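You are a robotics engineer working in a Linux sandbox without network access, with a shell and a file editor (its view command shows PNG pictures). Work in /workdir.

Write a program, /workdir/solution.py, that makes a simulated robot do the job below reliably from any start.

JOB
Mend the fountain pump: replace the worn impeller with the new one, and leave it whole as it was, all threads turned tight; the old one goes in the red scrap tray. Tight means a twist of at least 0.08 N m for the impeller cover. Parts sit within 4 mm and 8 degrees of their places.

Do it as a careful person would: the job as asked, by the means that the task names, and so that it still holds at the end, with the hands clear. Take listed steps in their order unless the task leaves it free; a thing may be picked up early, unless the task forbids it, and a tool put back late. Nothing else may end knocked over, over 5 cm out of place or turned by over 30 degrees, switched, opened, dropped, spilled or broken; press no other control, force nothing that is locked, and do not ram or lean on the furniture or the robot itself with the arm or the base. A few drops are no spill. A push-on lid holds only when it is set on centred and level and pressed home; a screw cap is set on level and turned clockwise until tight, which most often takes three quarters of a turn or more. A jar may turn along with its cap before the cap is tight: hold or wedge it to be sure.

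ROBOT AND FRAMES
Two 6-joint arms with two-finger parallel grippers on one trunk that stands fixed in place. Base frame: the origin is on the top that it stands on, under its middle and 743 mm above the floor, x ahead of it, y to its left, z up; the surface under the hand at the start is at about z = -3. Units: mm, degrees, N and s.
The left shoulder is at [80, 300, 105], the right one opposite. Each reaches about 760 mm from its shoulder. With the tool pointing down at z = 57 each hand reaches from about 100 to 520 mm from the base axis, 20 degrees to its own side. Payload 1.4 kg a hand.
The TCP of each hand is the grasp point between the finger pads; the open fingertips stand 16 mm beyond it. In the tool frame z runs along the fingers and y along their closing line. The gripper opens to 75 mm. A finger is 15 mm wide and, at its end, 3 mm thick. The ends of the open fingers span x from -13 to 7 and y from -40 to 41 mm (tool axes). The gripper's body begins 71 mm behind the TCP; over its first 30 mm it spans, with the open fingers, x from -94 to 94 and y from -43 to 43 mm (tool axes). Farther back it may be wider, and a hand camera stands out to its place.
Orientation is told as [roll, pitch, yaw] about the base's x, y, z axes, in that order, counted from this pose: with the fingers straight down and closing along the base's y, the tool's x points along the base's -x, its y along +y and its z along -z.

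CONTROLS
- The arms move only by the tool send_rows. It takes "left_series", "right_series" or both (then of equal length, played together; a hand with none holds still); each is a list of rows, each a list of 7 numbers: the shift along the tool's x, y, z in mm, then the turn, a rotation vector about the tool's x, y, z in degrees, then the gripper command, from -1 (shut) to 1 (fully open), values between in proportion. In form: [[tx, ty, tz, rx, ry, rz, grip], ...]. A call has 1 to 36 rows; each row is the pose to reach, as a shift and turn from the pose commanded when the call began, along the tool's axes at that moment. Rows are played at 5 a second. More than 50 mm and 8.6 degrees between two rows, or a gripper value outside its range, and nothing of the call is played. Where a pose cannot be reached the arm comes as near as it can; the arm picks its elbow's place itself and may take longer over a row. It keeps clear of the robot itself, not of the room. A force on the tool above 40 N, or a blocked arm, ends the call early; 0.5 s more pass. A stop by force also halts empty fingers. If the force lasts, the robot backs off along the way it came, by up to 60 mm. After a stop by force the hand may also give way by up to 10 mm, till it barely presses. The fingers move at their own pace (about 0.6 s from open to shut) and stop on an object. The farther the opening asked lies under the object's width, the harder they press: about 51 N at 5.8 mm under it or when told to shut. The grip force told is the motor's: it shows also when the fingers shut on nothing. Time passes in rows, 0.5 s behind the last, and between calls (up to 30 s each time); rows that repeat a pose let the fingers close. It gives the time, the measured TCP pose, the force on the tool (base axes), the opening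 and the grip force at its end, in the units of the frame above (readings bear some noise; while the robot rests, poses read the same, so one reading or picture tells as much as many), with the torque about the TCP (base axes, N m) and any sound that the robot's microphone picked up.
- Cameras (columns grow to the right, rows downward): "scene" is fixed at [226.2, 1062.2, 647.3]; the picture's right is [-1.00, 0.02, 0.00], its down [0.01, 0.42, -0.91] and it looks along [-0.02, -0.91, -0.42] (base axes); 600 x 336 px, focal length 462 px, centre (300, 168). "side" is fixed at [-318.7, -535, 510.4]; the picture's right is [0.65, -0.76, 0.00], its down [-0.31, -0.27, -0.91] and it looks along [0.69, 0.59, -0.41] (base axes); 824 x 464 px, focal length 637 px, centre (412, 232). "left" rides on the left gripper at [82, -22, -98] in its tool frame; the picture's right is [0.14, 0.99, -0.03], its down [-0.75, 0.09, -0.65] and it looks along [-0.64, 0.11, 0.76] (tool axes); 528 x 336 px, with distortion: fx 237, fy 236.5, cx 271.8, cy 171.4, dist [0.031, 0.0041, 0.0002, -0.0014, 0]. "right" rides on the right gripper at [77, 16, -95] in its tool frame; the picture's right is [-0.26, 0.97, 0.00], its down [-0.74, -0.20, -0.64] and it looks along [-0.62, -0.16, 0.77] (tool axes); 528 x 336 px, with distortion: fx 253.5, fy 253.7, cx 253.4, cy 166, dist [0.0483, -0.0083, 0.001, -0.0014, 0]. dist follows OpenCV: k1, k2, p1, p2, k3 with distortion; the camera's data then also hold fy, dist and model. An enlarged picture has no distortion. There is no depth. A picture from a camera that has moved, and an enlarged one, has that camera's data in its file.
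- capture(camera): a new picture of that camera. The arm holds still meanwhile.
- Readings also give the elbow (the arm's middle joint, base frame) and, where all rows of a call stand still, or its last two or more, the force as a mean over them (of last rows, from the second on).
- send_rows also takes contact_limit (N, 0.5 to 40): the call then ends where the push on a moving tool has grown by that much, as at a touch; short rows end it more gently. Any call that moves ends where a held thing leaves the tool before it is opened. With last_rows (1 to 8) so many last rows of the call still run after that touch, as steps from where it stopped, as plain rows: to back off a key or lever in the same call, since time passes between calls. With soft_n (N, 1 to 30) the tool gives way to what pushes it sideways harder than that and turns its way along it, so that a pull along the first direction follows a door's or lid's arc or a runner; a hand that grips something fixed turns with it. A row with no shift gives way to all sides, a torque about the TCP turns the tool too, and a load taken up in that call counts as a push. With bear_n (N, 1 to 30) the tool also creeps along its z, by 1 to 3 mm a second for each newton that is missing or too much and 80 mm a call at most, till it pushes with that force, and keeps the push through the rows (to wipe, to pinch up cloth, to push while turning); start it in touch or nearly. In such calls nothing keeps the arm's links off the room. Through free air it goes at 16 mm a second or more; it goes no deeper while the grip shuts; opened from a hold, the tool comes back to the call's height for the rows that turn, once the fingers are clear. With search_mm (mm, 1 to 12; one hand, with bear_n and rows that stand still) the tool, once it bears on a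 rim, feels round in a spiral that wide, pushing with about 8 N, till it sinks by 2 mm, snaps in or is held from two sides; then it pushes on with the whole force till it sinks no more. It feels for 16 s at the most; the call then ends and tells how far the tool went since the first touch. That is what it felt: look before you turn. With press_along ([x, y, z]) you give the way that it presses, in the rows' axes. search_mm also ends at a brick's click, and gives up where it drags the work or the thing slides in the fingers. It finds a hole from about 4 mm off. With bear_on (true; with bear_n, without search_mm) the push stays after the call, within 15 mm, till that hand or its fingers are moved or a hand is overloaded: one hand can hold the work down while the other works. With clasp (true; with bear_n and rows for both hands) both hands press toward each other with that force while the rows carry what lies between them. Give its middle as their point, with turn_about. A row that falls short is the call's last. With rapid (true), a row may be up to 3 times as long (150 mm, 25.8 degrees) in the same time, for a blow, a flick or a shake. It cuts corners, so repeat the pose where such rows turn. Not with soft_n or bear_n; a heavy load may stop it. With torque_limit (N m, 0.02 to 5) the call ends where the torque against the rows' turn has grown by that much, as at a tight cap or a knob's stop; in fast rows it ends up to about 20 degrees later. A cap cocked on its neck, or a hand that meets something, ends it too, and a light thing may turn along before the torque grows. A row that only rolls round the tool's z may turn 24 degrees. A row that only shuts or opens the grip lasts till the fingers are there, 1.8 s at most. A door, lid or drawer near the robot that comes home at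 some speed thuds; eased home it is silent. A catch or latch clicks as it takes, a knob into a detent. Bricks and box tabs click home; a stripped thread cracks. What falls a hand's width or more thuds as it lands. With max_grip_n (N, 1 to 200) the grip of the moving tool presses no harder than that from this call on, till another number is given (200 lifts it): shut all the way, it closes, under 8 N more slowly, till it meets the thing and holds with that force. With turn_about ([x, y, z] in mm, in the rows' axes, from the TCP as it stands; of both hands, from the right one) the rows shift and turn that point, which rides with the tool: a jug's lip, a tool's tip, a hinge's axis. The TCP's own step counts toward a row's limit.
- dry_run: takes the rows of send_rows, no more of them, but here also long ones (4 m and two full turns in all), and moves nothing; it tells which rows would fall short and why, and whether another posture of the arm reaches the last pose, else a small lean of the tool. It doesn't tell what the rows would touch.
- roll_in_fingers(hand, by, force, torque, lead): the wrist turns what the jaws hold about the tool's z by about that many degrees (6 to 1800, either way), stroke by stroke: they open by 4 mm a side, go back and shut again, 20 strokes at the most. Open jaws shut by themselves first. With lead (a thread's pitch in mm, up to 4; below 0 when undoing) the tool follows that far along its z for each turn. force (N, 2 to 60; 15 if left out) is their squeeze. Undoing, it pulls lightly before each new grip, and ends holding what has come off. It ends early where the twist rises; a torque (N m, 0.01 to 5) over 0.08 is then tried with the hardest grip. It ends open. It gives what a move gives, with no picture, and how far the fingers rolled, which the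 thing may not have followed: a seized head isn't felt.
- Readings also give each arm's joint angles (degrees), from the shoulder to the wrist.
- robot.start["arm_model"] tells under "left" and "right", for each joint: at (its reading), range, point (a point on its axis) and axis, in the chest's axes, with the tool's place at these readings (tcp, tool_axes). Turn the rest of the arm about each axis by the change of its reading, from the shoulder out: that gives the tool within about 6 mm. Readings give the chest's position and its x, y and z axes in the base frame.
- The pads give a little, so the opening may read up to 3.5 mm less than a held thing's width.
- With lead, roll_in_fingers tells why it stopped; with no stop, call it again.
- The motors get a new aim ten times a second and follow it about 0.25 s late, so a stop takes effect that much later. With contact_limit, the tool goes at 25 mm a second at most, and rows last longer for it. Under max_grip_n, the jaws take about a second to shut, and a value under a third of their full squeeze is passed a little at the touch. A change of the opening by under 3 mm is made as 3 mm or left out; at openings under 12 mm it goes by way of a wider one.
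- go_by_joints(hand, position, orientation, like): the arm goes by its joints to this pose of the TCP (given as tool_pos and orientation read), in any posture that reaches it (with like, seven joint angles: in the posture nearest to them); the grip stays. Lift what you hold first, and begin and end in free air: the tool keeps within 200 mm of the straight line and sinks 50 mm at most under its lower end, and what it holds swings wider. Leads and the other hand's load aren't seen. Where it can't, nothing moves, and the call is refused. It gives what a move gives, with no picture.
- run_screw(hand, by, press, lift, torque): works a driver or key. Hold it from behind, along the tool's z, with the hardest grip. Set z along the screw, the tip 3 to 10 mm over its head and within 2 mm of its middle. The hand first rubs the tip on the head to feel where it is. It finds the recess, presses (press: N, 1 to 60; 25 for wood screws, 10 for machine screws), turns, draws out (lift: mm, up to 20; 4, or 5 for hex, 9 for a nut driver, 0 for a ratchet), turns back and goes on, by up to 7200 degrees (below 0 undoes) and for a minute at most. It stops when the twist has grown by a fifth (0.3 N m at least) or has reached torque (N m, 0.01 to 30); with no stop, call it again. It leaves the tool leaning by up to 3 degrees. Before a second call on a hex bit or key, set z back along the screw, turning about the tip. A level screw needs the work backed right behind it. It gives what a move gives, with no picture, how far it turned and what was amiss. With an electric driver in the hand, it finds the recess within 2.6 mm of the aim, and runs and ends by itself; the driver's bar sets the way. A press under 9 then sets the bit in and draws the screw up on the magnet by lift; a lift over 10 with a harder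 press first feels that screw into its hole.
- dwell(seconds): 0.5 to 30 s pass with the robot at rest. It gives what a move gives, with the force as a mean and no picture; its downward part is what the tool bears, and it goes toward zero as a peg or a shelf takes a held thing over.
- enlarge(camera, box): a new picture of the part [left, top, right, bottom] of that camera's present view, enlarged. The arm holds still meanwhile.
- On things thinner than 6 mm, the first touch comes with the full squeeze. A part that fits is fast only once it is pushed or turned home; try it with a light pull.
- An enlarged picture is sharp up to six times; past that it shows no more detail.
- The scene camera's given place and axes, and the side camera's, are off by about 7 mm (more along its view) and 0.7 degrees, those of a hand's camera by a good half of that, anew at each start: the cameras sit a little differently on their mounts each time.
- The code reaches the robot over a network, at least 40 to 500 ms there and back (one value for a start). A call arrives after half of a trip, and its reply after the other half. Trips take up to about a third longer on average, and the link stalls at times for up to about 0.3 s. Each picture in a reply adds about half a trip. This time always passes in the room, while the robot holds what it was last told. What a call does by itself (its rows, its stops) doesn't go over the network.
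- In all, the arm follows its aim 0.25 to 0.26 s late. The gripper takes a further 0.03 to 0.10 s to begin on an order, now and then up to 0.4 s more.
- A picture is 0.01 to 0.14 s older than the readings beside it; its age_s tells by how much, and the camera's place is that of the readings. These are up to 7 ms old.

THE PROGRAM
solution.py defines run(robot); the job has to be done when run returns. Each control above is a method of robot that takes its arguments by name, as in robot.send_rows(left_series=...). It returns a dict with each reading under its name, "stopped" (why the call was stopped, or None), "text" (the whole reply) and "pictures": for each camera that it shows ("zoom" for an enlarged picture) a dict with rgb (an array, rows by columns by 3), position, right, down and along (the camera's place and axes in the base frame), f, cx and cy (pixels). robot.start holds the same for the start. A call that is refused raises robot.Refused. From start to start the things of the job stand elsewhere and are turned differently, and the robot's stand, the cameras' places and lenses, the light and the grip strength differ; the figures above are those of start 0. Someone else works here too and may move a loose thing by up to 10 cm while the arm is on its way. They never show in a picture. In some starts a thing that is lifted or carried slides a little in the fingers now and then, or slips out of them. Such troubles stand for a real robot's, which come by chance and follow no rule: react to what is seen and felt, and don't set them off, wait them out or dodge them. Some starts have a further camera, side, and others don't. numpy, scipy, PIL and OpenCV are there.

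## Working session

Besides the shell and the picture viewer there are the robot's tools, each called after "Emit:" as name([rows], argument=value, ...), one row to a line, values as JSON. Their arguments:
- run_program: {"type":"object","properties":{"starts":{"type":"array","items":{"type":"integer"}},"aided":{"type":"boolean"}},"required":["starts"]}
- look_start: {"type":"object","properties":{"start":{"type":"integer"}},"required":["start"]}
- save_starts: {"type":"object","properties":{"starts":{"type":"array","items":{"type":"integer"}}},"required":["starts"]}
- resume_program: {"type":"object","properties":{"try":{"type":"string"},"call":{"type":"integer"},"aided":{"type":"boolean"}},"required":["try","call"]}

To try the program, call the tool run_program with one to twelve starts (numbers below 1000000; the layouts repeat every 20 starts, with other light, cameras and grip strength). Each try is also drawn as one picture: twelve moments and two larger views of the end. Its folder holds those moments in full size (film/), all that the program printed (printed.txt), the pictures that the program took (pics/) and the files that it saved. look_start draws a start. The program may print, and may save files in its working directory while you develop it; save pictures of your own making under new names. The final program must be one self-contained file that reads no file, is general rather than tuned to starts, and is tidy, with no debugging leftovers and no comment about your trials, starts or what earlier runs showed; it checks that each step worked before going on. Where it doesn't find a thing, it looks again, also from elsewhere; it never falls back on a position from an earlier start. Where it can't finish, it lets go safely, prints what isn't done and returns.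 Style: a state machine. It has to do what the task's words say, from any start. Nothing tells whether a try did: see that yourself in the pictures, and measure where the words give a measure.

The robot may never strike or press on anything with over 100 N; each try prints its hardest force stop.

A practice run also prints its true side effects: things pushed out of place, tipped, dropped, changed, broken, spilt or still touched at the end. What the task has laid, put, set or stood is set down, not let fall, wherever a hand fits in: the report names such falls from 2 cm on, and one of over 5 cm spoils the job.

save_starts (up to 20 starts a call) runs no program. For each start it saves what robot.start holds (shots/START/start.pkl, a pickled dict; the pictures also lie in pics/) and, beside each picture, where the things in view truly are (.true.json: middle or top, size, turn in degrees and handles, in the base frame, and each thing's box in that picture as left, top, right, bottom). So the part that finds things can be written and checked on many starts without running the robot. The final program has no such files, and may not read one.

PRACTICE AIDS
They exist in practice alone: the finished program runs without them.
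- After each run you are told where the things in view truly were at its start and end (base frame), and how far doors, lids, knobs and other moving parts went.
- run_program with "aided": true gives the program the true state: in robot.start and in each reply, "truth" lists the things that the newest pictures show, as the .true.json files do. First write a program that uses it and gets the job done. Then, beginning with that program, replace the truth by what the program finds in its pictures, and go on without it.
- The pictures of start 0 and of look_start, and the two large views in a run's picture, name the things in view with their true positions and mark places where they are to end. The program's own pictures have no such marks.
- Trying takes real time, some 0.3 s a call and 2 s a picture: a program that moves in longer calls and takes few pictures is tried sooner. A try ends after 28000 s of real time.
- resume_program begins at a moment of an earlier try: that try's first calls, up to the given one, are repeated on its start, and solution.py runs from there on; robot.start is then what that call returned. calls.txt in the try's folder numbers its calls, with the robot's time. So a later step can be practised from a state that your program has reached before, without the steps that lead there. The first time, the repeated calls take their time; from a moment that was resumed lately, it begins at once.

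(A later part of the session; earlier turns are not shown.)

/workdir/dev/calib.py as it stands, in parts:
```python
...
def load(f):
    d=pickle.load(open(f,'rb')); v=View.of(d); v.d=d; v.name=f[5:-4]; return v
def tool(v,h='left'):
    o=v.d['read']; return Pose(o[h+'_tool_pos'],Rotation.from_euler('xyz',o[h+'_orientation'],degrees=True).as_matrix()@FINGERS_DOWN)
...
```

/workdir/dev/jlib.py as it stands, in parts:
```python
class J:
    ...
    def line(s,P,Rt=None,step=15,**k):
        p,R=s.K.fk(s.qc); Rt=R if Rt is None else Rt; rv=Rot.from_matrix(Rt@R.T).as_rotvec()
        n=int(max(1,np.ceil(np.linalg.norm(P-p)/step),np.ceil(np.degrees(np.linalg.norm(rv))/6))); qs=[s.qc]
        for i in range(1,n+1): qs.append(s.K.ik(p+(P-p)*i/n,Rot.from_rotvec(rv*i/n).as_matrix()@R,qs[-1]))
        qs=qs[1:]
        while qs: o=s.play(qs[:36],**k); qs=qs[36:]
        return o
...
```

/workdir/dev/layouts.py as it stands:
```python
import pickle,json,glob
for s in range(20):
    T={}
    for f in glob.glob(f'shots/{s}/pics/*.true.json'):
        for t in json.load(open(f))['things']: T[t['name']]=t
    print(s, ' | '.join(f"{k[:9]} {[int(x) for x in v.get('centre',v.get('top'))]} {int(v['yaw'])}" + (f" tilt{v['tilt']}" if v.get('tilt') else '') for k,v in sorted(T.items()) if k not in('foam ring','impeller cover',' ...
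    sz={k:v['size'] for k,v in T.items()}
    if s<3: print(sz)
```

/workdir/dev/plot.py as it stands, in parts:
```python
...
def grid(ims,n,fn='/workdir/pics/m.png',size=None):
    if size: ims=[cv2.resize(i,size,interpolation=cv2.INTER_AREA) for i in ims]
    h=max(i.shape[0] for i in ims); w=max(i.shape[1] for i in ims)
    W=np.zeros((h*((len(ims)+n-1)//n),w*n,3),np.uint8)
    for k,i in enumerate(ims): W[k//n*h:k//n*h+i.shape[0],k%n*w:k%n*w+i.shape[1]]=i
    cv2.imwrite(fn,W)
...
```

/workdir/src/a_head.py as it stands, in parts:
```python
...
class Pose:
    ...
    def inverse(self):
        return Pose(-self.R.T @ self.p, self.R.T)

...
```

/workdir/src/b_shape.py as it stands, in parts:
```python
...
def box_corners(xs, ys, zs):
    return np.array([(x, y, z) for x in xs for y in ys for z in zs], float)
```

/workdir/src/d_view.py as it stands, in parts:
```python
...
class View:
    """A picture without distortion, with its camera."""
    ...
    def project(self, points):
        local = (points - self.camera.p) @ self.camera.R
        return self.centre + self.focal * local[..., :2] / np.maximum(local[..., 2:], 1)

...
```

```bash
cd /workdir && cat dev/calib.py dev/c_finger.py dev/c_cage.py dev/c_parts.py dev/plot.py
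```

```text
import pickle,sys,glob; sys.path.insert(0,'/workdir/dev')
for f in ('a_head','b_shape','d_view'): exec(open(f'/workdir/src/{f}.py').read())
from plot import *
from scipy.optimize import least_squares
from scipy.spatial import cKDTree
np.set_printoptions(precision=2,suppress=True,linewidth=160)
def load(f):
    d=pickle.load(open(f,'rb')); v=View.of(d); v.d=d; v.name=f[5:-4]; return v
def tool(v,h='left'):
    o=v.d['read']; return Pose(o[h+'_tool_pos'],Rotation.from_euler('xyz',o[h+'_orientation'],degrees=True).as_matrix()@FINGERS_DOWN)
def draw(v,items,size=(500,400),step=None,txt=''):
    px=[v.edges(sh,pose,step or sh.width/25)[1] for sh,pose in items]; a=np.vstack(px); a=a[v.contains(a,-20)]
    if len(a)==0: a=np.array([[0,0],v.size])
    c=(a.min(0)+a.max(0))/2; k=min(np.array(size)/(a.max(0)-a.min(0)+30)); o=np.array(size)/2-k*c
    im=cv2.warpAffine(v.rgb[...,::-1],np.c_[np.eye(2)*k,o],size,flags=cv2.INTER_CUBIC); im=(255*np.clip(im/np.percentile(im,99.5),0,1)**.7).astype(np.uint8)
    for p,col in zip(px,[(0,0,255),(0,255,255),(255,0,255),(255,255,0)]):
        for u in p: cv2.circle(im,tuple(int(round(a*16)) for a in np.clip(u*k+o,-50,2000)),12,col,-1,cv2.LINE_AA,4)
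    cv2.putText(im,txt,(4,14),0,.45,(0,255,255),1,cv2.LINE_AA)
    return im
def calibrate(build,par,free,views,poses,priors=None,reaches=(4,3,2.5,2),psig=3):
    par=dict(par); p0=np.array([par[k] for k in free],float)
    for reach in reaches:
        H=np.eye(len(free))/psig**2; g=(p0-[par[k] for k in free])/psig**2; back=[]; st=[]
        for i,(v,pose) in enumerate(zip(views,poses)):
            sh=build(v,**par); sc=v.scale_at(pose.p); P,px,n,G=v.edges(sh,pose,2.5/sc); k=v.contains(px)&~v.blind(P); P,px,n,G=P[k],px[k],n[k],G[k]
            off,w=v.nearest_edges(px,n,reach); st.append(np.mean(w*np.exp(-.5*(off/.8)**2))); w=w/(1+(off/(.5*reach))**2)**2/4
            def dist(sh,pose):
                sh.hides=lambda p,e:np.zeros(len(p),bool)
                _,q,m,GG=v.edges(sh,pose,.5/sc); j=cKDTree(np.c_[q,GG*1e3]).query(np.c_[px,G*1e3])[1]
                return ((q[j]-px)*m[j]).sum(1)*np.sign((m[j]*n).sum(1))
            d0=dist(build(v,**par),pose)
            A=np.array([(dist(build(v,**{**par,k:par[k]+.1}),pose)-d0)/.1 for k in free]).T
            B=np.array([(dist(build(v,**par),Pose(pose.p+e[:3],turn(e[3:])@pose.R))-d0)/.1 for e in np.eye(6)*.1]).T
            pr,sg=priors[i]; S=np.diag(np.array(sg,float)**-2); e=np.r_[pose.p-pr.p,turn_vector(pose.R@pr.R.T)]
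            Hb=np.linalg.inv(B.T@(B*w[:,None])+S); C=A.T@(B*w[:,None]); gb=B.T@(w*off)-S@e
            H+=A.T@(A*w[:,None])-C@Hb@C.T; g+=A.T@(w*off)-C@Hb@gb; back.append((Hb,gb,C))
        d=np.linalg.solve(H,g)
        for k,x in zip(free,d): par[k]+=x
        for i,(Hb,gb,C) in enumerate(back):
            e=Hb@(gb-C.T@d); poses[i]=Pose(poses[i].p+e[:3],turn(e[3:])@poses[i].R)
    print({k:(round(float(par[k]),2),round(float(s),2)) for k,s in zip(free,np.sqrt(np.diag(np.linalg.inv(H))))},'q',np.percentile(st,[0,25,50,100]))
    return par
from calib import *
def build(v,xf=4,xb=-4,t0=2.3,zo=15,sf=5,sb=-21,t1=7):
    w=v.d['read'][v.h+'_grip_width']/2; L=[];B=[]
    for s in(1,-1):
        a,b,c,d,e,f=[(x,s*(w+y),z) for x,y,z in[(xf,0,16),(xb,0,16),(xf,t0,zo),(xf+sf,t1,-6),(xb+sb,0,-6),(xf+sf,0,-6)]]
        L+=[(a,b),(b,e),(c,d),(a,(xf,s*(w+2),16))]
        B.append([a,b,c,d,e,f,(xb+sb,s*(w+t1),-6),(xb,s*(w+t0),zo)])
    return Shape(30,lines=L,blocks=B)
V=[];PO=[];PR=[]
for f in sorted(glob.glob('runs/013*/f75*.pkl')):
    v=load(f); v.h=f.split('_')[-1][:-4]; t=tool(v,v.h); fit=v.locate(build(v),t,8,.5,12); V.append(v); PO.append(fit.pose); PR.append((t,(3,3,3,.3,.3,.3)))
par=dict(xf=4,xb=-4,t0=2.3,zo=15,sf=5,sb=-21,t1=7)
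par=calibrate(build,par,['xb','t0','sf','sb','t1'],V,PO,PR,reaches=(8,8,6,5,4,3,3,2.5,2,2))
for v,p,(t,_) in zip(V,PO,PR): e=t.inverse@p; print(v.name,e.p,turn_vector(e.R),t.inverse.at(v.camera.p))
grid([draw(v,[(build(v,**par),p)],(700,330)) for v,p in list(zip(V,PO))[::3]],2)
from calib import *
import time
def fingers(w,m=0):
    return Shape(30,blocks=[[(x,s*(w/2+y),z) for z,xs,t in((16,(6.5,-4.5),3),(-70,(6.5,-78),30)) for x in xs for y in(0,t)] for s in(1,-1)])
def build(v=None,r=29,top=66,a=10,b=29,c=36,d=62):
    return Shape(58,rings=[(r,z) for z in(0,top,a,b,c,d)],drums=[(r,0,top)],paint=('green',(r,0,top)))
if __name__=='__main__':
    V=[];PO=[];PR=[]
    s0=Shape(58,rings=[(29,0),(29,66)],drums=[(29,0,66)],paint=('green',(29,0,66)))
    t0=time.time()
    for f in sorted(glob.glob('runs/013*/c_*.pkl'),key=lambda f:(f.split('/')[1],pickle.load(open(f,'rb'))['read']['t'])):
        v=load(f); v.h=f.split('/')[-1].split('_')[1]; t=v.d['T']['strainer cage']; v.true=Pose([*t['centre'][:2],t['foot_top_z'][0]])
        ti=tool(v,v.h).inverse; F=fingers(75); v.blind=lambda P,ti=ti,v=v:F.hides(ti.at(P),ti.at(v.camera.p),3)
        fit=v.locate(s0,v.true,25,3,30); V.append(v); PO.append(fit.pose); PR.append((v.true,(50,50,50,5,5,5)))
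    print((time.time()-t0)/len(V))
    par=dict(r=29,top=66,a=10,b=29,c=36,d=62)
    par=calibrate(build,par,['top','a','b','c','d'],V,PO,PR,reaches=(4,3,2.5,2))
    for v,p in zip(V,PO):
        c=v.true.p; A=turn(-UP*heading(c-[60,300 if v.h=='left' else -300,0]))
        if 'start13' in v.name or 'start4' in v.name or 'start17' in v.name: print(v.name.ljust(32),A@(p.at([0,0,35])-c-[0,0,35]),np.degrees(A@p.axis)[:2])
    grid([draw(v,[(build(v,**par),p)],(350,380)) for v,p in list(zip(V,PO))[::16][:4]],4)
from c_cage import *
def prep(f,name,dz=0):
    v=load('runs/'+f.replace('/','_start8/')+'.pkl'); t=v.d['T'][name]; p=np.array([*t['centre'][:2],t['foot_top_z'][0]+dz],float)
    if name=='pump motor': p=np.array([297,4,62.])
    v.hand=v.size[0]==528; R=turn(UP*t['yaw'])
    if v.hand:
        ti=tool(v).inverse; F=fingers(v.d['read']['left_grip_width']); v.blind=lambda P:F.hides(ti.at(P),ti.at(v.camera.p),2)
        A=turn(UP*heading(p-[60,300,0])); v.g=Pose(p+A@[-3.3,-10,7.5],swing(UP,unit(A@[-.02,.037,1]))@R)
    else: v.g=Pose(p,R)
    return v
def cover(v=None,r=24.3,h=33.5,r2=22.8,h2=36,rf=22,hf=60,ri=12.5,rs=9.5,rb=7,hs=57):
    return Shape(49,rings=[(r,0),(r,h),(rf,h2),(rf,hf),(ri,hf)],drums=[(r,0,h),(rf,h2,hf)],paint=('blue',(rf,h2,hf)))
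def bush(v=None,r=8,h=13,ri=3.7):
    return Shape(16,rings=[(r,0),(r,h),(ri,h)],drums=[(r,0,h)],paint=('orange',(r,0,h)))
def imp(v=None,rr=10.3,r=16.5,d0=35,d1=37.5,h=50,t=.9,hub=5,hole=2,rv=16.5):
    L=[];B=[]
    for a in range(0,360,60):
        T=turn(UP*a).T
        for s in(t,-t): L+=[np.array([(hub,s,h),(rv,s,h)])@T,np.array([(rv,s,d1),(rv,s,h)])@T]
        B.append(box_corners((0,rv),(-t,t),(d1,h))@T)
    return Shape(33,rings=[(rr,0),(r,d0),(r,d1),(hole,h)],drums=[(rr,0,31),(r,d0,d1)],lines=L,blocks=B,period=60)
def well(v=None,ro=20.5,ri=17.5,h=3,rw=11.5,zw=-1,rs=1.5,zs=26,zt=28):
    return Shape(41,rings=[(ro,0),(ro,h),(ri,h),(rw,zw)],drums=[(rs,0,zs)])
def go(build,free,files,reach=8,over={}):
    import inspect
    par={k:p.default for k,p in inspect.signature(build).parameters.items() if k!='v'}; par.update(over)
    V=[prep(*f) for f in files]; PO=[v.locate(build(**par),v.g,reach if v.hand else 20,.7,reach).pose for v in V]
    PR=[(Pose(v.g.p,swing(p.axis,v.g.axis)@p.R),(2,2,2,.5,.5,10) if v.hand else (8,8,8,.6,.6,10)) for v,p in zip(V,PO)]
    par=calibrate(build,par,free,V,PO,PR,reaches=(6,5,4,3,2.5,2))
    for v,p in zip(V,PO): print('  ',v.name,p.p-v.g.p,turn_vector(p.R@v.g.R.T))
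    return [draw(v,[(build(v,**par),p)],(380,380)) for v,p in zip(V,PO)][:2]
if __name__=='__main__':
    C='impeller cover';B='shaft bushing';N='new impeller';W='worn impeller';M='pump motor'
    ims=go(cover,['r','h','h2','rf','hf','ri'],[('010/z2',C),('008/s_8',C),('010/s_2',C),('008/h_8',C),('008/h_7',C),('008/s_7',C)])
    ims+=go(bush,['r','h','ri'],[('011/z2',B),('009/s_7',B),('011/s_2',B),('011/h_6',B),('011/z5',B)])
    ims+=go(imp,['rr','r','d0','d1','t','hole','rv'],[('012/n0',N),('012/n50',N),('012/z1',W),('012/t_n',N)])
    ims+=go(well,['ro','ri','h','rw','zw','rs'],[('012/z3',M),('012/s_3',M),('012/z2',M)],4)
    grid(ims,4)
import numpy as np, cv2
COL=[(200,0,0),(0,0,220),(0,150,0),(0,150,200),(180,0,180),(0,0,0)]
def plot(series,title='',w=400,h=280,line=True):
    im=np.full((h,w,3),255,np.uint8)
    xs=np.concatenate([s[0] for s in series]); ys=np.concatenate([s[1] for s in series])
    x0,x1,y0,y1=xs.min(),xs.max()+1e-9,ys.min(),ys.max()+1e-9
    for k,(x,y) in enumerate(series):
        P=np.c_[10+(np.array(x)-x0)/(x1-x0)*(w-20),h-10-(np.array(y)-y0)/(y1-y0)*(h-35)].astype(np.int32)
        if line: cv2.polylines(im,[P],False,COL[k%6],1,cv2.LINE_AA)
        for p in P: cv2.circle(im,tuple(map(int,p)),2,COL[k%6],-1)
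    cv2.putText(im,f'{title} x {x0:.2f}..{x1:.2f} y {y0:.2f}..{y1:.2f}',(4,14),0,.45,(0,0,0),1,cv2.LINE_AA)
    cv2.rectangle(im,(0,0),(w-1,h-1),(128,128,128)); return im
def grid(ims,n,fn='/workdir/pics/m.png',size=None):
    if size: ims=[cv2.resize(i,size,interpolation=cv2.INTER_AREA) for i in ims]
    h=max(i.shape[0] for i in ims); w=max(i.shape[1] for i in ims)
    W=np.zeros((h*((len(ims)+n-1)//n),w*n,3),np.uint8)
    for k,i in enumerate(ims): W[k//n*h:k//n*h+i.shape[0],k%n*w:k%n*w+i.shape[1]]=i
    cv2.imwrite(fn,W)
if __name__=='__main__':
    import sys
    n=int(sys.argv[1]); ims=[]
    for f in sys.argv[2:]:
        i=cv2.imread(f); i=cv2.resize(i,(528,int(528*i.shape[0]/i.shape[1])),interpolation=cv2.INTER_AREA)
        cv2.putText(i,'/'.join(f.split('/')[-2:]),(4,14),0,.45,(0,255,255),1,cv2.LINE_AA); ims.append(i)
    grid(ims,n)
```

View /workdir/start0/pics/000_side.png

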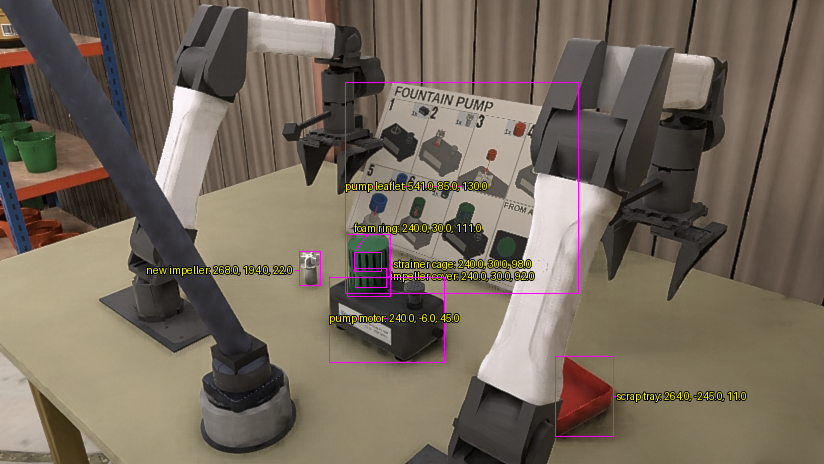

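```bash
cd /workdir && python3 dev/layouts.py; ls runs/012_start8 runs/011_start8 runs/010_start8; cat dev/e6.py; cat dev/e5.py; python3 - <<'E'
import pickle
s=pickle.load(open('shots/8/start.pkl','rb'))
print(s['arm_model']['left'])
print(s['pictures'].keys(), {k:(v if k!='rgb' else v.shape) for k,v in s['pictures']['left'].items()})
E
cat shots/8/pics/*scene*.true.json | head -c 3000
```

```text
0 new impel [268, 194, 22] 147 | pump leaf [541, 85, 130] -89 | pump moto [240, -6, 45] -91 | scrap tra [264, -245, 11] -106 | strainer  [240, 30, 98] -91
{'new impeller': [33.0, 33.0, 50.0], 'foam ring': [45.0, 43.0, 24.0], 'impeller cover': [49.0, 49.0, 57.0], 'strainer cage': [58.0, 58.0, 69.0], 'scrap tray': [130.0, 100.0, 28.0], 'pump leaflet': [420.0, 193.0, 265.0], 'pump motor': [161.0, 86.0, 97.0]}
1 new impel [253, 265, 22] 5 | pump leaf [554, 24, 130] -108 | pump moto [268, -98, 45] -86 | scrap tra [275, -361, 11] -95 | strainer  [266, -62, 98] -86
{'new impeller': [33.0, 33.0, 50.0], 'foam ring': [45.0, 43.0, 24.0], 'impeller cover': [49.0, 49.0, 57.0], 'strainer cage': [58.0, 58.0, 69.0], 'red scrap tray': [116.0, 86.0], 'scrap tray': [130.0, 100.0, 28.0], 'pump motor': [161.0, 86.0, 97.0], 'pump leaflet': [420.0, 193.0, 265.0]}
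2 new impel [231, 218, 22] -69 | pump leaf [549, 91, 129] -86 | pump moto [328, 58, 45] -105 | scrap tra [301, -212, 11] -106 | strainer  [337, 92, 97] -105
{'new impeller': [33.0, 33.0, 50.0], 'foam ring': [45.0, 43.0, 24.0], 'impeller cover': [49.0, 49.0, 57.0], 'strainer cage': [58.0, 58.0, 69.0], 'scrap tray': [130.0, 100.0, 28.0], 'pump leaflet': [420.0, 193.0, 265.0], 'pump motor': [161.0, 86.0, 97.0]}
3 new impel [302, 209, 19] -76 | pump leaf [577, 182, 127] -110 | pump moto [290, 2, 43] -81 | scrap tra [299, -237, 8] -80 | strainer  [285, 37, 95] -81
4 new impel [252, 349, 20] -149 | pump leaf [587, 169, 127] -102 | pump moto [275, 44, 43] -94 | scrap tra [271, -234, 9] -98 | strainer  [278, 79, 96] -94
5 new impel [358, 193, 21] -110 | pump leaf [615, 122, 129] -77 | pump moto [306, 42, 44] -85 | scrap tra [306, -238, 10] -82 | strainer  [303, 78, 97] -85
6 new impel [118, 95, 21] -32 | pump leaf [488, 45, 129] -101 | pump moto [227, -62, 45] -93 | scrap tra [208, -336, 10] -77 | strainer  [229, -26, 97] -93
7 new impel [335, 237, 23] -169 | pump leaf [578, -9, 130] -95 | pump moto [274, 38, 46] -82 | scrap tra [294, -201, 12] -102 | strainer  [269, 74, 98] -82
8 new impel [240, 138, 21] -1 | pump leaf [600, -62, 129] -76 | pump moto [305, -31, 44] -77 | scrap tra [348, -252, 10] -86 | strainer  [297, 3, 97] -77
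9 new impel [162, 90, 25] 37 | pump leaf [598, 271, 132] -99 | pump moto [300, 121, 48] -95 | scrap tra [289, -100, 14] -89 | strainer  [303, 156, 101] -95
10 new impel [299, -70, 20] -138 | pump leaf [584, 24, 128] -79 | pump moto [281, 39, 44] -78 | scrap tra [295, -181, 9] -76 | strainer  [274, 73, 96] -78
11 new impel [235, 189, 25] -120 | pump leaf [595, 156, 133] -94 | pump moto [310, 36, 48] -92 | scrap tra [359, -189, 14] -87 | strainer  [311, 72, 101] -92
12 new impel [433, 155, 22] -67 | pump leaf [660, 211, 130] -101 | pump moto [317, 108, 45] -95 | scrap tra [306, -149, 11] -92 | strainer  [320, 144, 98] -95
13 new impel [365, -68, 19] -173 | pump leaf [577, -32, 126] -88 | pump moto [287, 15, 42] -98 | scrap tra [298, -222, 8] -110 | strainer  [292, 50, 94] -98
14 new impel [153, 112, 18] -99 | pump leaf [579, 201, 126] -93 | pump moto [318, 59, 42] -80 | scrap tra [327, -209, 7] -92 | strainer  [313, 94, 94] -80
15 new impel [155, 106, 23] 50 | pump leaf [626, 101, 131] -81 | pump moto [303, -19, 46] -96 | scrap tra [326, -242, 12] -92 | strainer  [307, 16, 99] -96
16 new impel [350, 14, 16] -102 | pump leaf [554, 76, 124] -94 | pump moto [255, -90, 40] -85 | scrap tra [259, -350, 5] -103 | strainer  [252, -55, 92] -85
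17 new impel [237, 222, 25] -70 | pump leaf [540, 84, 132] -72 | pump moto [248, 46, 48] -86 | scrap tra [289, -247, 14] -100 | strainer  [245, 82, 101] -86
18 new impel [223, 82, 15] 93 | pump leaf [593, 99, 123] -88 | pump moto [310, 160, 39] -92 | scrap tra [306, -137, 4] -83 | strainer  [312, 196, 91] -92
19 new impel [220, 137, 20] 12 | pump leaf [493, 9, 127] -78 | pump moto [237, -83, 43] -81 | scrap tra [263, -363, 9] -105 | strainer  [232, -48, 96] -81
runs/010_start8:
calls.txt
film
film.png
h_1.pkl
h_1.png
h_2.pkl
h_2.png
h_3.pkl
h_3.png
h_4.pkl
h_4.png
h_5.pkl
h_5.png
log.txt
pics
printed.txt
rec.pkl
s_1.pkl
s_1.png
s_2.pkl
s_2.png
s_3.pkl
s_3.png
s_4.pkl
s_4.png
s_5.pkl
s_5.png
solution.py
z2.pkl
z2.png
z5.pkl
z5.png

runs/011_start8:
calls.txt
film
film.png
h_2.pkl
h_2.png
h_3.pkl
h_3.png
h_4.pkl
h_4.png
h_5.pkl
h_5.png
h_6.pkl
h_6.png
h_7.pkl
h_7.png
h_8.pkl
h_8.png
h_9.pkl
h_9.png
log.txt
pics
printed.txt
rec.pkl
s_2.pkl
s_2.png
s_3.pkl
s_3.png
s_4.pkl
s_4.png
s_5.pkl
s_5.png
s_7.pkl
s_7.png
s_8.pkl
s_8.png
s_9.pkl
s_9.png
solution.py
z2.pkl
z2.png
z5.pkl
z5.png
z7.pkl
z7.png
z9.pkl
z9.png

runs/012_start8:
calls.txt
f75.pkl
f75.png
film
film.png
h_1.pkl
h_1.png
h_3.pkl
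h_3.png
h_n0.pkl
h_n0.png
h_n50.pkl
h_n50.png
log.txt
n0.pkl
n0.png
n50.pkl
n50.png
pics
printed.txt
rec.pkl
s_1.pkl
s_1.png
s_3.pkl
s_3.png
s_f-30.pkl
s_f-30.png
s_f60.pkl
s_f60.png
s_g-30.pkl
s_g-30.png
s_g60.pkl
s_g60.png
s_n.pkl
s_n.png
solution.py
t_3.pkl
t_3.png
t_n.pkl
t_n.png
z1.pkl
z1.png
z2.pkl
z2.png
z3.pkl
z3.png
def run(robot):
    x=X(robot); x.cams={k:robot.capture(camera=k)['pictures'][k] for k in('side','scene')}; j=J(x); mount(x)
    j.qc=np.array([50.67842191450068, 13.176898328401418, 82.02984211464255, 64.4987938073881, 87.31879985293699, -0.21854899688638135]); x.grip['left']=-1
    up=corr(j,c,0)[2]; P,R=x.pose()
    j.mv(P+up*30+[0,-3,0],R,step=5); film(x,'1',c+[0,0,60],60,'worn')
    Q,R2,up2=corr(j,[200,-100,-4+45],20); Q=Q-11*R2[:,2]
    j.mvq(Q+110*up2,R2); j.mv(Q+10*up2,R2); j.mv(Q-5*up2,R2,step=3); x.show(); x.setgrip(1); j.mv(Q+20*up2,R2); zoomhand(x,'z1',Q-25*up2,40); tr(x,'worn'); j.mv(Q+110*up2,R2)
    P,R,up=corr(j,c+[0,0,11],20); P=P-11*R[:,2]
    j.mvq(P+75*up,R); zoomhand(x,'z2',P+11*R[:,2],35); j.mv(P+25*up,R); film(x,'3',c+[0,0,10],35,'motor'); zoomhand(x,'z3',P+11*R[:,2],35); x.zoomat('t_3','scene',c,50)
    j.mv(P+75*up,R)
    n=np.array([240,138,21.])
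    for yaw in (0,50):
        P,R,up=corr(j,n+[0,0,50],20,yaw); j.mvq(P+90*up,R); j.mv(P,R); zoomhand(x,f'n{yaw}',P-50*up,40); x.snap(f'h_n{yaw}',box=[0,0,528,336]); j.mv(P+90*up,R)
    x.zoomat('s_n','side',n,35); x.zoomat('t_n','scene',n,50)
    P=np.array([330,130,140.])
    for yaw in (60,-30):
        j.mvq(P,rpy([0,0,yaw])); x.zoomat(f's_f{yaw}','side',P+[0,0,55],90); x.zoomat(f's_g{yaw}','side',P,40); x.show()
    x.snap('f75',box=[150,50,390,200])
    log(j.qc.tolist())
    x.done()
def zoomhand(x,name,P,r):
    p,R=x.pose(); m=x.mount; d=R.T@(P-p)-m[0]; d=m[1].T@d; k=m[2]/d[2]; u=m[3]+k*d[:2]
    return x.snap(name,box=np.clip([u[0]-k*r,u[1]-k*r,u[0]+k*r,u[1]+k*r],0,[528,336,528,336]))
def mount(x):
    c=x.call('capture',camera='left')['pictures']['left']; p,R=x.pose()
    x.mount=(R.T@(c['position']-p),R.T@np.array([c['right'],c['down'],c['along']]).T,c['f'],np.array([c['cx'],c['cy']]))
def run(robot):
    x=X(robot); x.cams={'side':robot.capture(camera='side')['pictures']['side']}; j=J(x); mount(x)
    j.qc=np.array([50.9169891235712, 11.161171883283355, 88.69562684374715, 58.240649486888316, 87.26196146802201, 0.0041644507325478974]); x.grip['left']=-1
    up=corr(j,c,0)[2]; P,R=x.pose()
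    j.mv(P+up*18,R,step=5)
    Q,R2,up2=corr(j,[200,480,-4+31],20)
    j.mvq(Q+120*up2,R2); j.mv(Q+10*up2,R2)
    j.mv(Q-5*up2,R2,step=3); x.show()
    x.setgrip(1); j.mv(Q+120*up2,R2)
    P,R,up=corr(j,c+[0,0,24],20); P=P-11*R[:,2]
    j.mvq(P+45*up,R); j.mv(P+20*up,R); film(x,'2',c+[0,0,30],50,'bush','cover','worn'); zoomhand(x,'z2',P+11*R[:,2]-8*up,35)
    j.mv(P,R,step=4); film(x,'3',c+[0,0,30],50)
    x.setgrip(-1,max_grip_n=20); film(x,'4',c+[0,0,30],50,'bush')
    for h in (4,8,12,30): j.mv(P+h*up,R,step=5); x.show(h)
    film(x,'5',c+[0,0,30],50,'bush','worn'); zoomhand(x,'z5',P+11*R[:,2]+8*up,40)
    Q,R2,up2=corr(j,[330,300,-4+8],20); Q=Q-11*R2[:,2]
    j.mvq(Q+110*up2,R2); j.mv(Q+10*up2,R2); j.mv(Q-5*up2,R2,step=3); x.show(); x.setgrip(0); j.mv(Q+20*up2,R2); x.snap('h_6',box=[0,0,528,336]); tr(x,'bush'); j.mv(Q+110*up2,R2); x.setgrip(1)
    P,R,up=corr(j,c+[0,0,11],20); P=P-11*R[:,2]
    j.mvq(P+45*up,R); j.mv(P+20*up,R); film(x,'7',c+[0,0,20],40); zoomhand(x,'z7',P+11*R[:,2],35)
    j.mv(P,R,step=4)
    x.setgrip(-1,max_grip_n=20); film(x,'8',c+[0,0,30],50,'worn')
    for h in (4,8,12,30,70): j.mv(P+h*up,R,step=5); x.show(h)
    film(x,'9',c+[0,0,40],60,'worn'); zoomhand(x,'z9',P+11*R[:,2]+25*up,55)
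    log(j.qc.tolist())
    x.done()
{'at': [0.53, 25.17, 0.0, 76.29, 79.29, 89.38, 0.83], 'range': [[-148.0, 173.0], [-88.0, 118.0], [0.0, 0.0], [2.0, 175.0], [-88.0, 88.0], [2.0, 178.0], [-118.0, 118.0]], 'point': [[60.0, 300.0, -40.9], [80.0, 299.8, 0.0], [80.0, 299.8, 0.0], [192.3, 298.8, 239.0], [444.3, 296.5, 249.1], [482.8, 296.1, 174.6], [442.9, 296.1, 139.8]], 'axis': [[0.0, 0.0, -1.0], [0.0092, 1.0, 0.0], [0.0, 0.0, 0.0], [0.0092, 1.0, 0.0], [0.0092, 1.0, 0.0], [0.9999, -0.0092, -0.013], [0.0131, 0.0107, 0.9999]], 'slides': [False, False, False, False, False, False, False], 'tcp': [397.1, 294.5, 9.4], 'tool_axes': [[-0.9999, -0.0053, 0.0132], [-0.0054, 0.9999, -0.0106], [-0.0131, -0.0107, -0.9999]]}
dict_keys(['scene', 'right', 'left', 'side']) {'position': array([315.9, 284.5, 213.9]), 'right': array([-0.3221,  0.9463, -0.0274]), 'down': array([0.6981, 0.257 , 0.6683]), 'along': array([ 0.6395,  0.1961, -0.7434]), 'f': 279.1, 'cx': 262.1, 'cy': 171.4, 'fy': 278.7, 'dist': array([ 0.0107, -0.0037,  0.0012,  0.0003,  0.    ]), 'model': 'radial', 'age_s': 0.045, 'rgb': (336, 528, 3)}
{"time_s": 0.0, "things": [{"name": "new impeller", "centre": [240.0, 138.0, 21.0], "size": [33.0, 33.0, 50.0], "yaw": -1.0, "tilt": 0, "foot_top_z": [-4.0, 46.0], "box": [213, 189, 227, 203]}, {"name": "foam ring", "centre": [297.0, 3.0, 110.0], "size": [45.0, 43.0, 24.0], "yaw": -77.0, "tilt": 0, "foot_top_z": [98.0, 122.0]}, {"name": "impeller cover", "centre": [297.0, 3.0, 91.0], "size": [49.0, 49.0, 57.0], "yaw": -77.0, "tilt": 0, "foot_top_z": [62.0, 119.0]}, {"name": "strainer cage", "centre": [297.0, 3.0, 97.0], "size": [58.0, 58.0, 69.0], "yaw": -77.0, "tilt": 0, "foot_top_z": [62.0, 131.0], "box": [259, 145, 286, 178]}, {"name": "red scrap tray", "top": [348.0, -252.0, 0.0],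 "size": [116.0, 86.0], "yaw": -86.0}, {"name": "scrap tray", "centre": [348.0, -252.0, 10.0], "size": [130.0, 100.0, 28.0], "yaw": -86.0, "tilt": 0, "foot_top_z": [-4.0, 24.0], "box": [345, 122, 402, 167]}, {"name": "pump motor", "centre": [305.0, -31.0, 44.0], "size": [161.0, 86.0, 97.0], "yaw": -77.0, "tilt": 0, "foot_top_z": [-4.0, 93.0], "box": [252, 139, 320, 192]}, {"name": "pump leaflet", "centre": [600.0, -62.0, 129.0], "size": [420.0, 193.0, 265.0], "yaw": -76.0, "tilt": 0, "foot_top_z": [-4.0, 261.0], "box": [187, 0, 375, 119]}]}
```

```bash
cd /workdir && python3 dev/plot.py 3 runs/012_start8/n0.png runs/012_start8/z1.png runs/012_start8/z3.png runs/011_start8/z2.png runs/010_start8/z2.png runs/011_start8/z5.png
```

```text
(no output)
```

View /workdir/pics/m.png

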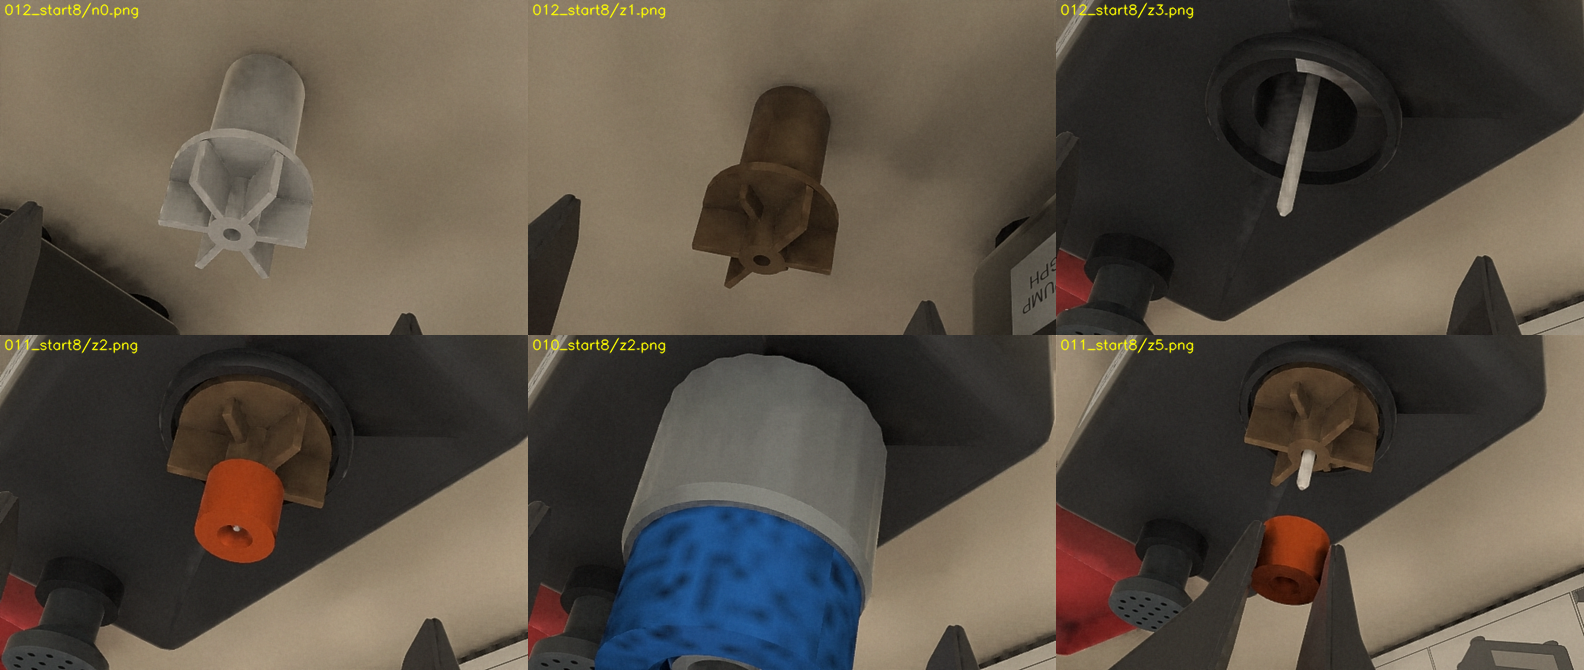

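```bash
cd /workdir && cat > dev/c_hand.py <<'E'
from calib import *
ims=[]
for n in ('s_f60','s_f-30'):
    v=load(f'runs/012_start8/{n}.pkl'); t=tool(v); im=(255*(v.rgb[...,::-1]/255.)**.6).astype(np.uint8).copy()
    def box(xs,ys,zs,col):
        c=v.project(t.at(box_corners(xs,ys,zs))).astype(int)
        for i in range(8):
            for b in (1,2,4):
                if not i&b: cv2.line(im,tuple(map(int,c[i])),tuple(map(int,c[i|b])),col,1)
    box((-94,94),(-43,43),(-101,-71),(0,0,255)); box((-13,7),(-40,41),(0,16),(0,255,0))
    ims.append(im)
grid(ims,2)
E
python3 dev/c_hand.py; python3 - <<'E'
import pickle,numpy as np,sys
sys.path.insert(0,'/workdir/dev')
from calib import *
for i in range(0,20):
    s=pickle.load(open(f'shots/{i}/start.pkl','rb')); out=[]
    for h in('left','right'):
        t=Pose(s[h+'_tool_pos'],Rotation.from_euler('xyz',s[h+'_orientation'],degrees=True).as_matrix()@FINGERS_DOWN)
        v=View.of(s['pictures'][h]); m=t.inverse@v.camera; out+=[m.p.round(),m.axis,round(v.focal)]
    print(i,*out,[(k,s['pictures'][k]['position'].round().tolist(),s['pictures'][k]['rgb'].shape[1],round(s['pictures'][k]['f'])) for k in ('scene','side') if k in s['pictures']])
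E
```

```text
0 [ 83. -23. -98.] [-0.64  0.11  0.76] 237 [ 78.  17. -96.] [-0.62 -0.16  0.77] 254 [('scene', [226.0, 1062.0, 647.0], 600, 462), ('side', [-319.0, -535.0, 510.0], 824, 637)]
1 [ 82. -15. -98.] [-0.65  0.14  0.75] 280 [ 79.  16. -97.] [-0.66 -0.2   0.72] 258 [('scene', [26.0, 61.0, 1054.0], 600, 396), ('side', [-378.0, -602.0, 464.0], 824, 637)]
2 [ 80. -22. -94.] [-0.63  0.15  0.76] 246 [ 79.  11. -93.] [-0.61 -0.2   0.77] 269 [('scene', [56.0, 815.0, 307.0], 600, 462), ('side', [-90.0, 1541.0, 424.0], 824, 637)]
3 [ 76. -16. -95.] [-0.62  0.06  0.78] 235 [ 82.  11. -94.] [-0.59 -0.19  0.78] 250 [('scene', [136.0, 855.0, 426.0], 600, 462), ('side', [1.0, 1564.0, 629.0], 824, 637)]
4 [ 76. -19. -95.] [-0.69  0.2   0.7 ] 270 [ 84.  14. -96.] [-0.67 -0.18  0.72] 252 [('scene', [322.0, -136.0, 1044.0], 600, 321), ('side', [-349.0, -492.0, 514.0], 824, 637)]
5 [ 79. -15. -96.] [-0.59  0.06  0.8 ] 270 [ 81.  16. -94.] [-0.7  -0.09  0.71] 284 [('scene', [-80.0, 1487.0, 513.0], 600, 462), ('side', [-50.0, 44.0, 1309.0], 824, 637)]
6 [ 84. -15. -94.] [-0.63  0.12  0.76] 244 [ 77.  21. -93.] [-0.63 -0.12  0.77] 256 [('scene', [168.0, 812.0, 334.0], 600, 462), ('side', [188.0, 1552.0, 458.0], 824, 637)]
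7 [ 79. -14. -95.] [-0.58  0.17  0.8 ] 280 [ 78.  14. -96.] [-0.71 -0.11  0.69] 284 [('scene', [255.0, 1111.0, 387.0], 600, 462), ('side', [-20.0, 6.0, 922.0], 824, 637)]
8 [ 83. -11. -98.] [-0.65  0.2   0.73] 279 [ 79.  14. -97.] [-0.68 -0.16  0.72] 243 [('scene', [30.0, -30.0, 978.0], 600, 395), ('side', [-316.0, 516.0, 419.0], 824, 637)]
9 [ 78. -14. -96.] [-0.6   0.13  0.79] 237 [ 80.  18. -95.] [-0.59 -0.1   0.81] 238 [('scene', [-88.0, 289.0, 1060.0], 600, 462), ('side', [99.0, 1359.0, 388.0], 824, 637)]
10 [ 82. -21. -95.] [-0.59  0.12  0.8 ] 252 [ 79.  15. -98.] [-0.69 -0.17  0.71] 282 [('scene', [12.0, -158.0, 898.0], 600, 392), ('side', [-241.0, -312.0, 1587.0], 824, 637)]
11 [ 80. -12. -96.] [-0.64  0.2   0.74] 270 [ 81.  16. -95.] [-0.66 -0.09  0.75] 274 [('scene', [-8.0, -83.0, 1013.0], 600, 462), ('side', [167.0, 1103.0, 676.0], 824, 637)]
12 [ 79. -11. -93.] [-0.66  0.16  0.74] 238 [ 80.  11. -95.] [-0.6  -0.09  0.79] 271 [('scene', [5.0, 49.0, 1030.0], 600, 462), ('side', [-199.0, 2048.0, 806.0], 824, 637)]
13 [ 83. -11. -95.] [-0.64  0.11  0.76] 280 [ 84.  21. -95.] [-0.6  -0.14  0.79] 264 [('scene', [66.0, 166.0, 956.0], 600, 462), ('side', [113.0, 772.0, 417.0], 824, 637)]
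14 [ 86. -23. -98.] [-0.67  0.18  0.72] 289 [ 87.  12. -97.] [-0.63 -0.11  0.77] 284 [('scene', [157.0, 114.0, 1086.0], 600, 384), ('side', [-330.0, -436.0, 753.0], 824, 637)]
15 [ 81. -19. -97.] [-0.69  0.12  0.71] 253 [ 86.  15. -98.] [-0.7  -0.08  0.71] 285 [('scene', [-73.0, 21.0, 970.0], 600, 462), ('side', [-248.0, 648.0, 390.0], 824, 637)]
16 [ 85. -21. -96.] [-0.59  0.16  0.79] 246 [ 85.  16. -96.] [-0.66 -0.14  0.74] 277 [('scene', [122.0, 781.0, 329.0], 600, 462), ('side', [-32.0, 2004.0, 539.0], 824, 637)]
17 [ 82. -19. -96.] [-0.67  0.15  0.73] 264 [ 89.  18. -98.] [-0.58 -0.19  0.79] 240 [('scene', [247.0, 778.0, 405.0], 600, 462), ('side', [29.0, -94.0, 979.0], 824, 609)]
18 [ 75. -15. -94.] [-0.63  0.1   0.77] 252 [ 78.  20. -94.] [-0.59 -0.12  0.8 ] 256 [('scene', [292.0, 1112.0, 560.0], 600, 462), ('side', [-6.0, -82.0, 963.0], 824, 592)]
19 [ 86. -16. -97.] [-0.65  0.14  0.75] 299 [ 79.  23. -97.] [-0.65 -0.2   0.73] 239 [('scene', [-45.0, -156.0, 1016.0], 600, 462), ('side', [157.0, 1494.0, 562.0], 824, 637)]
```

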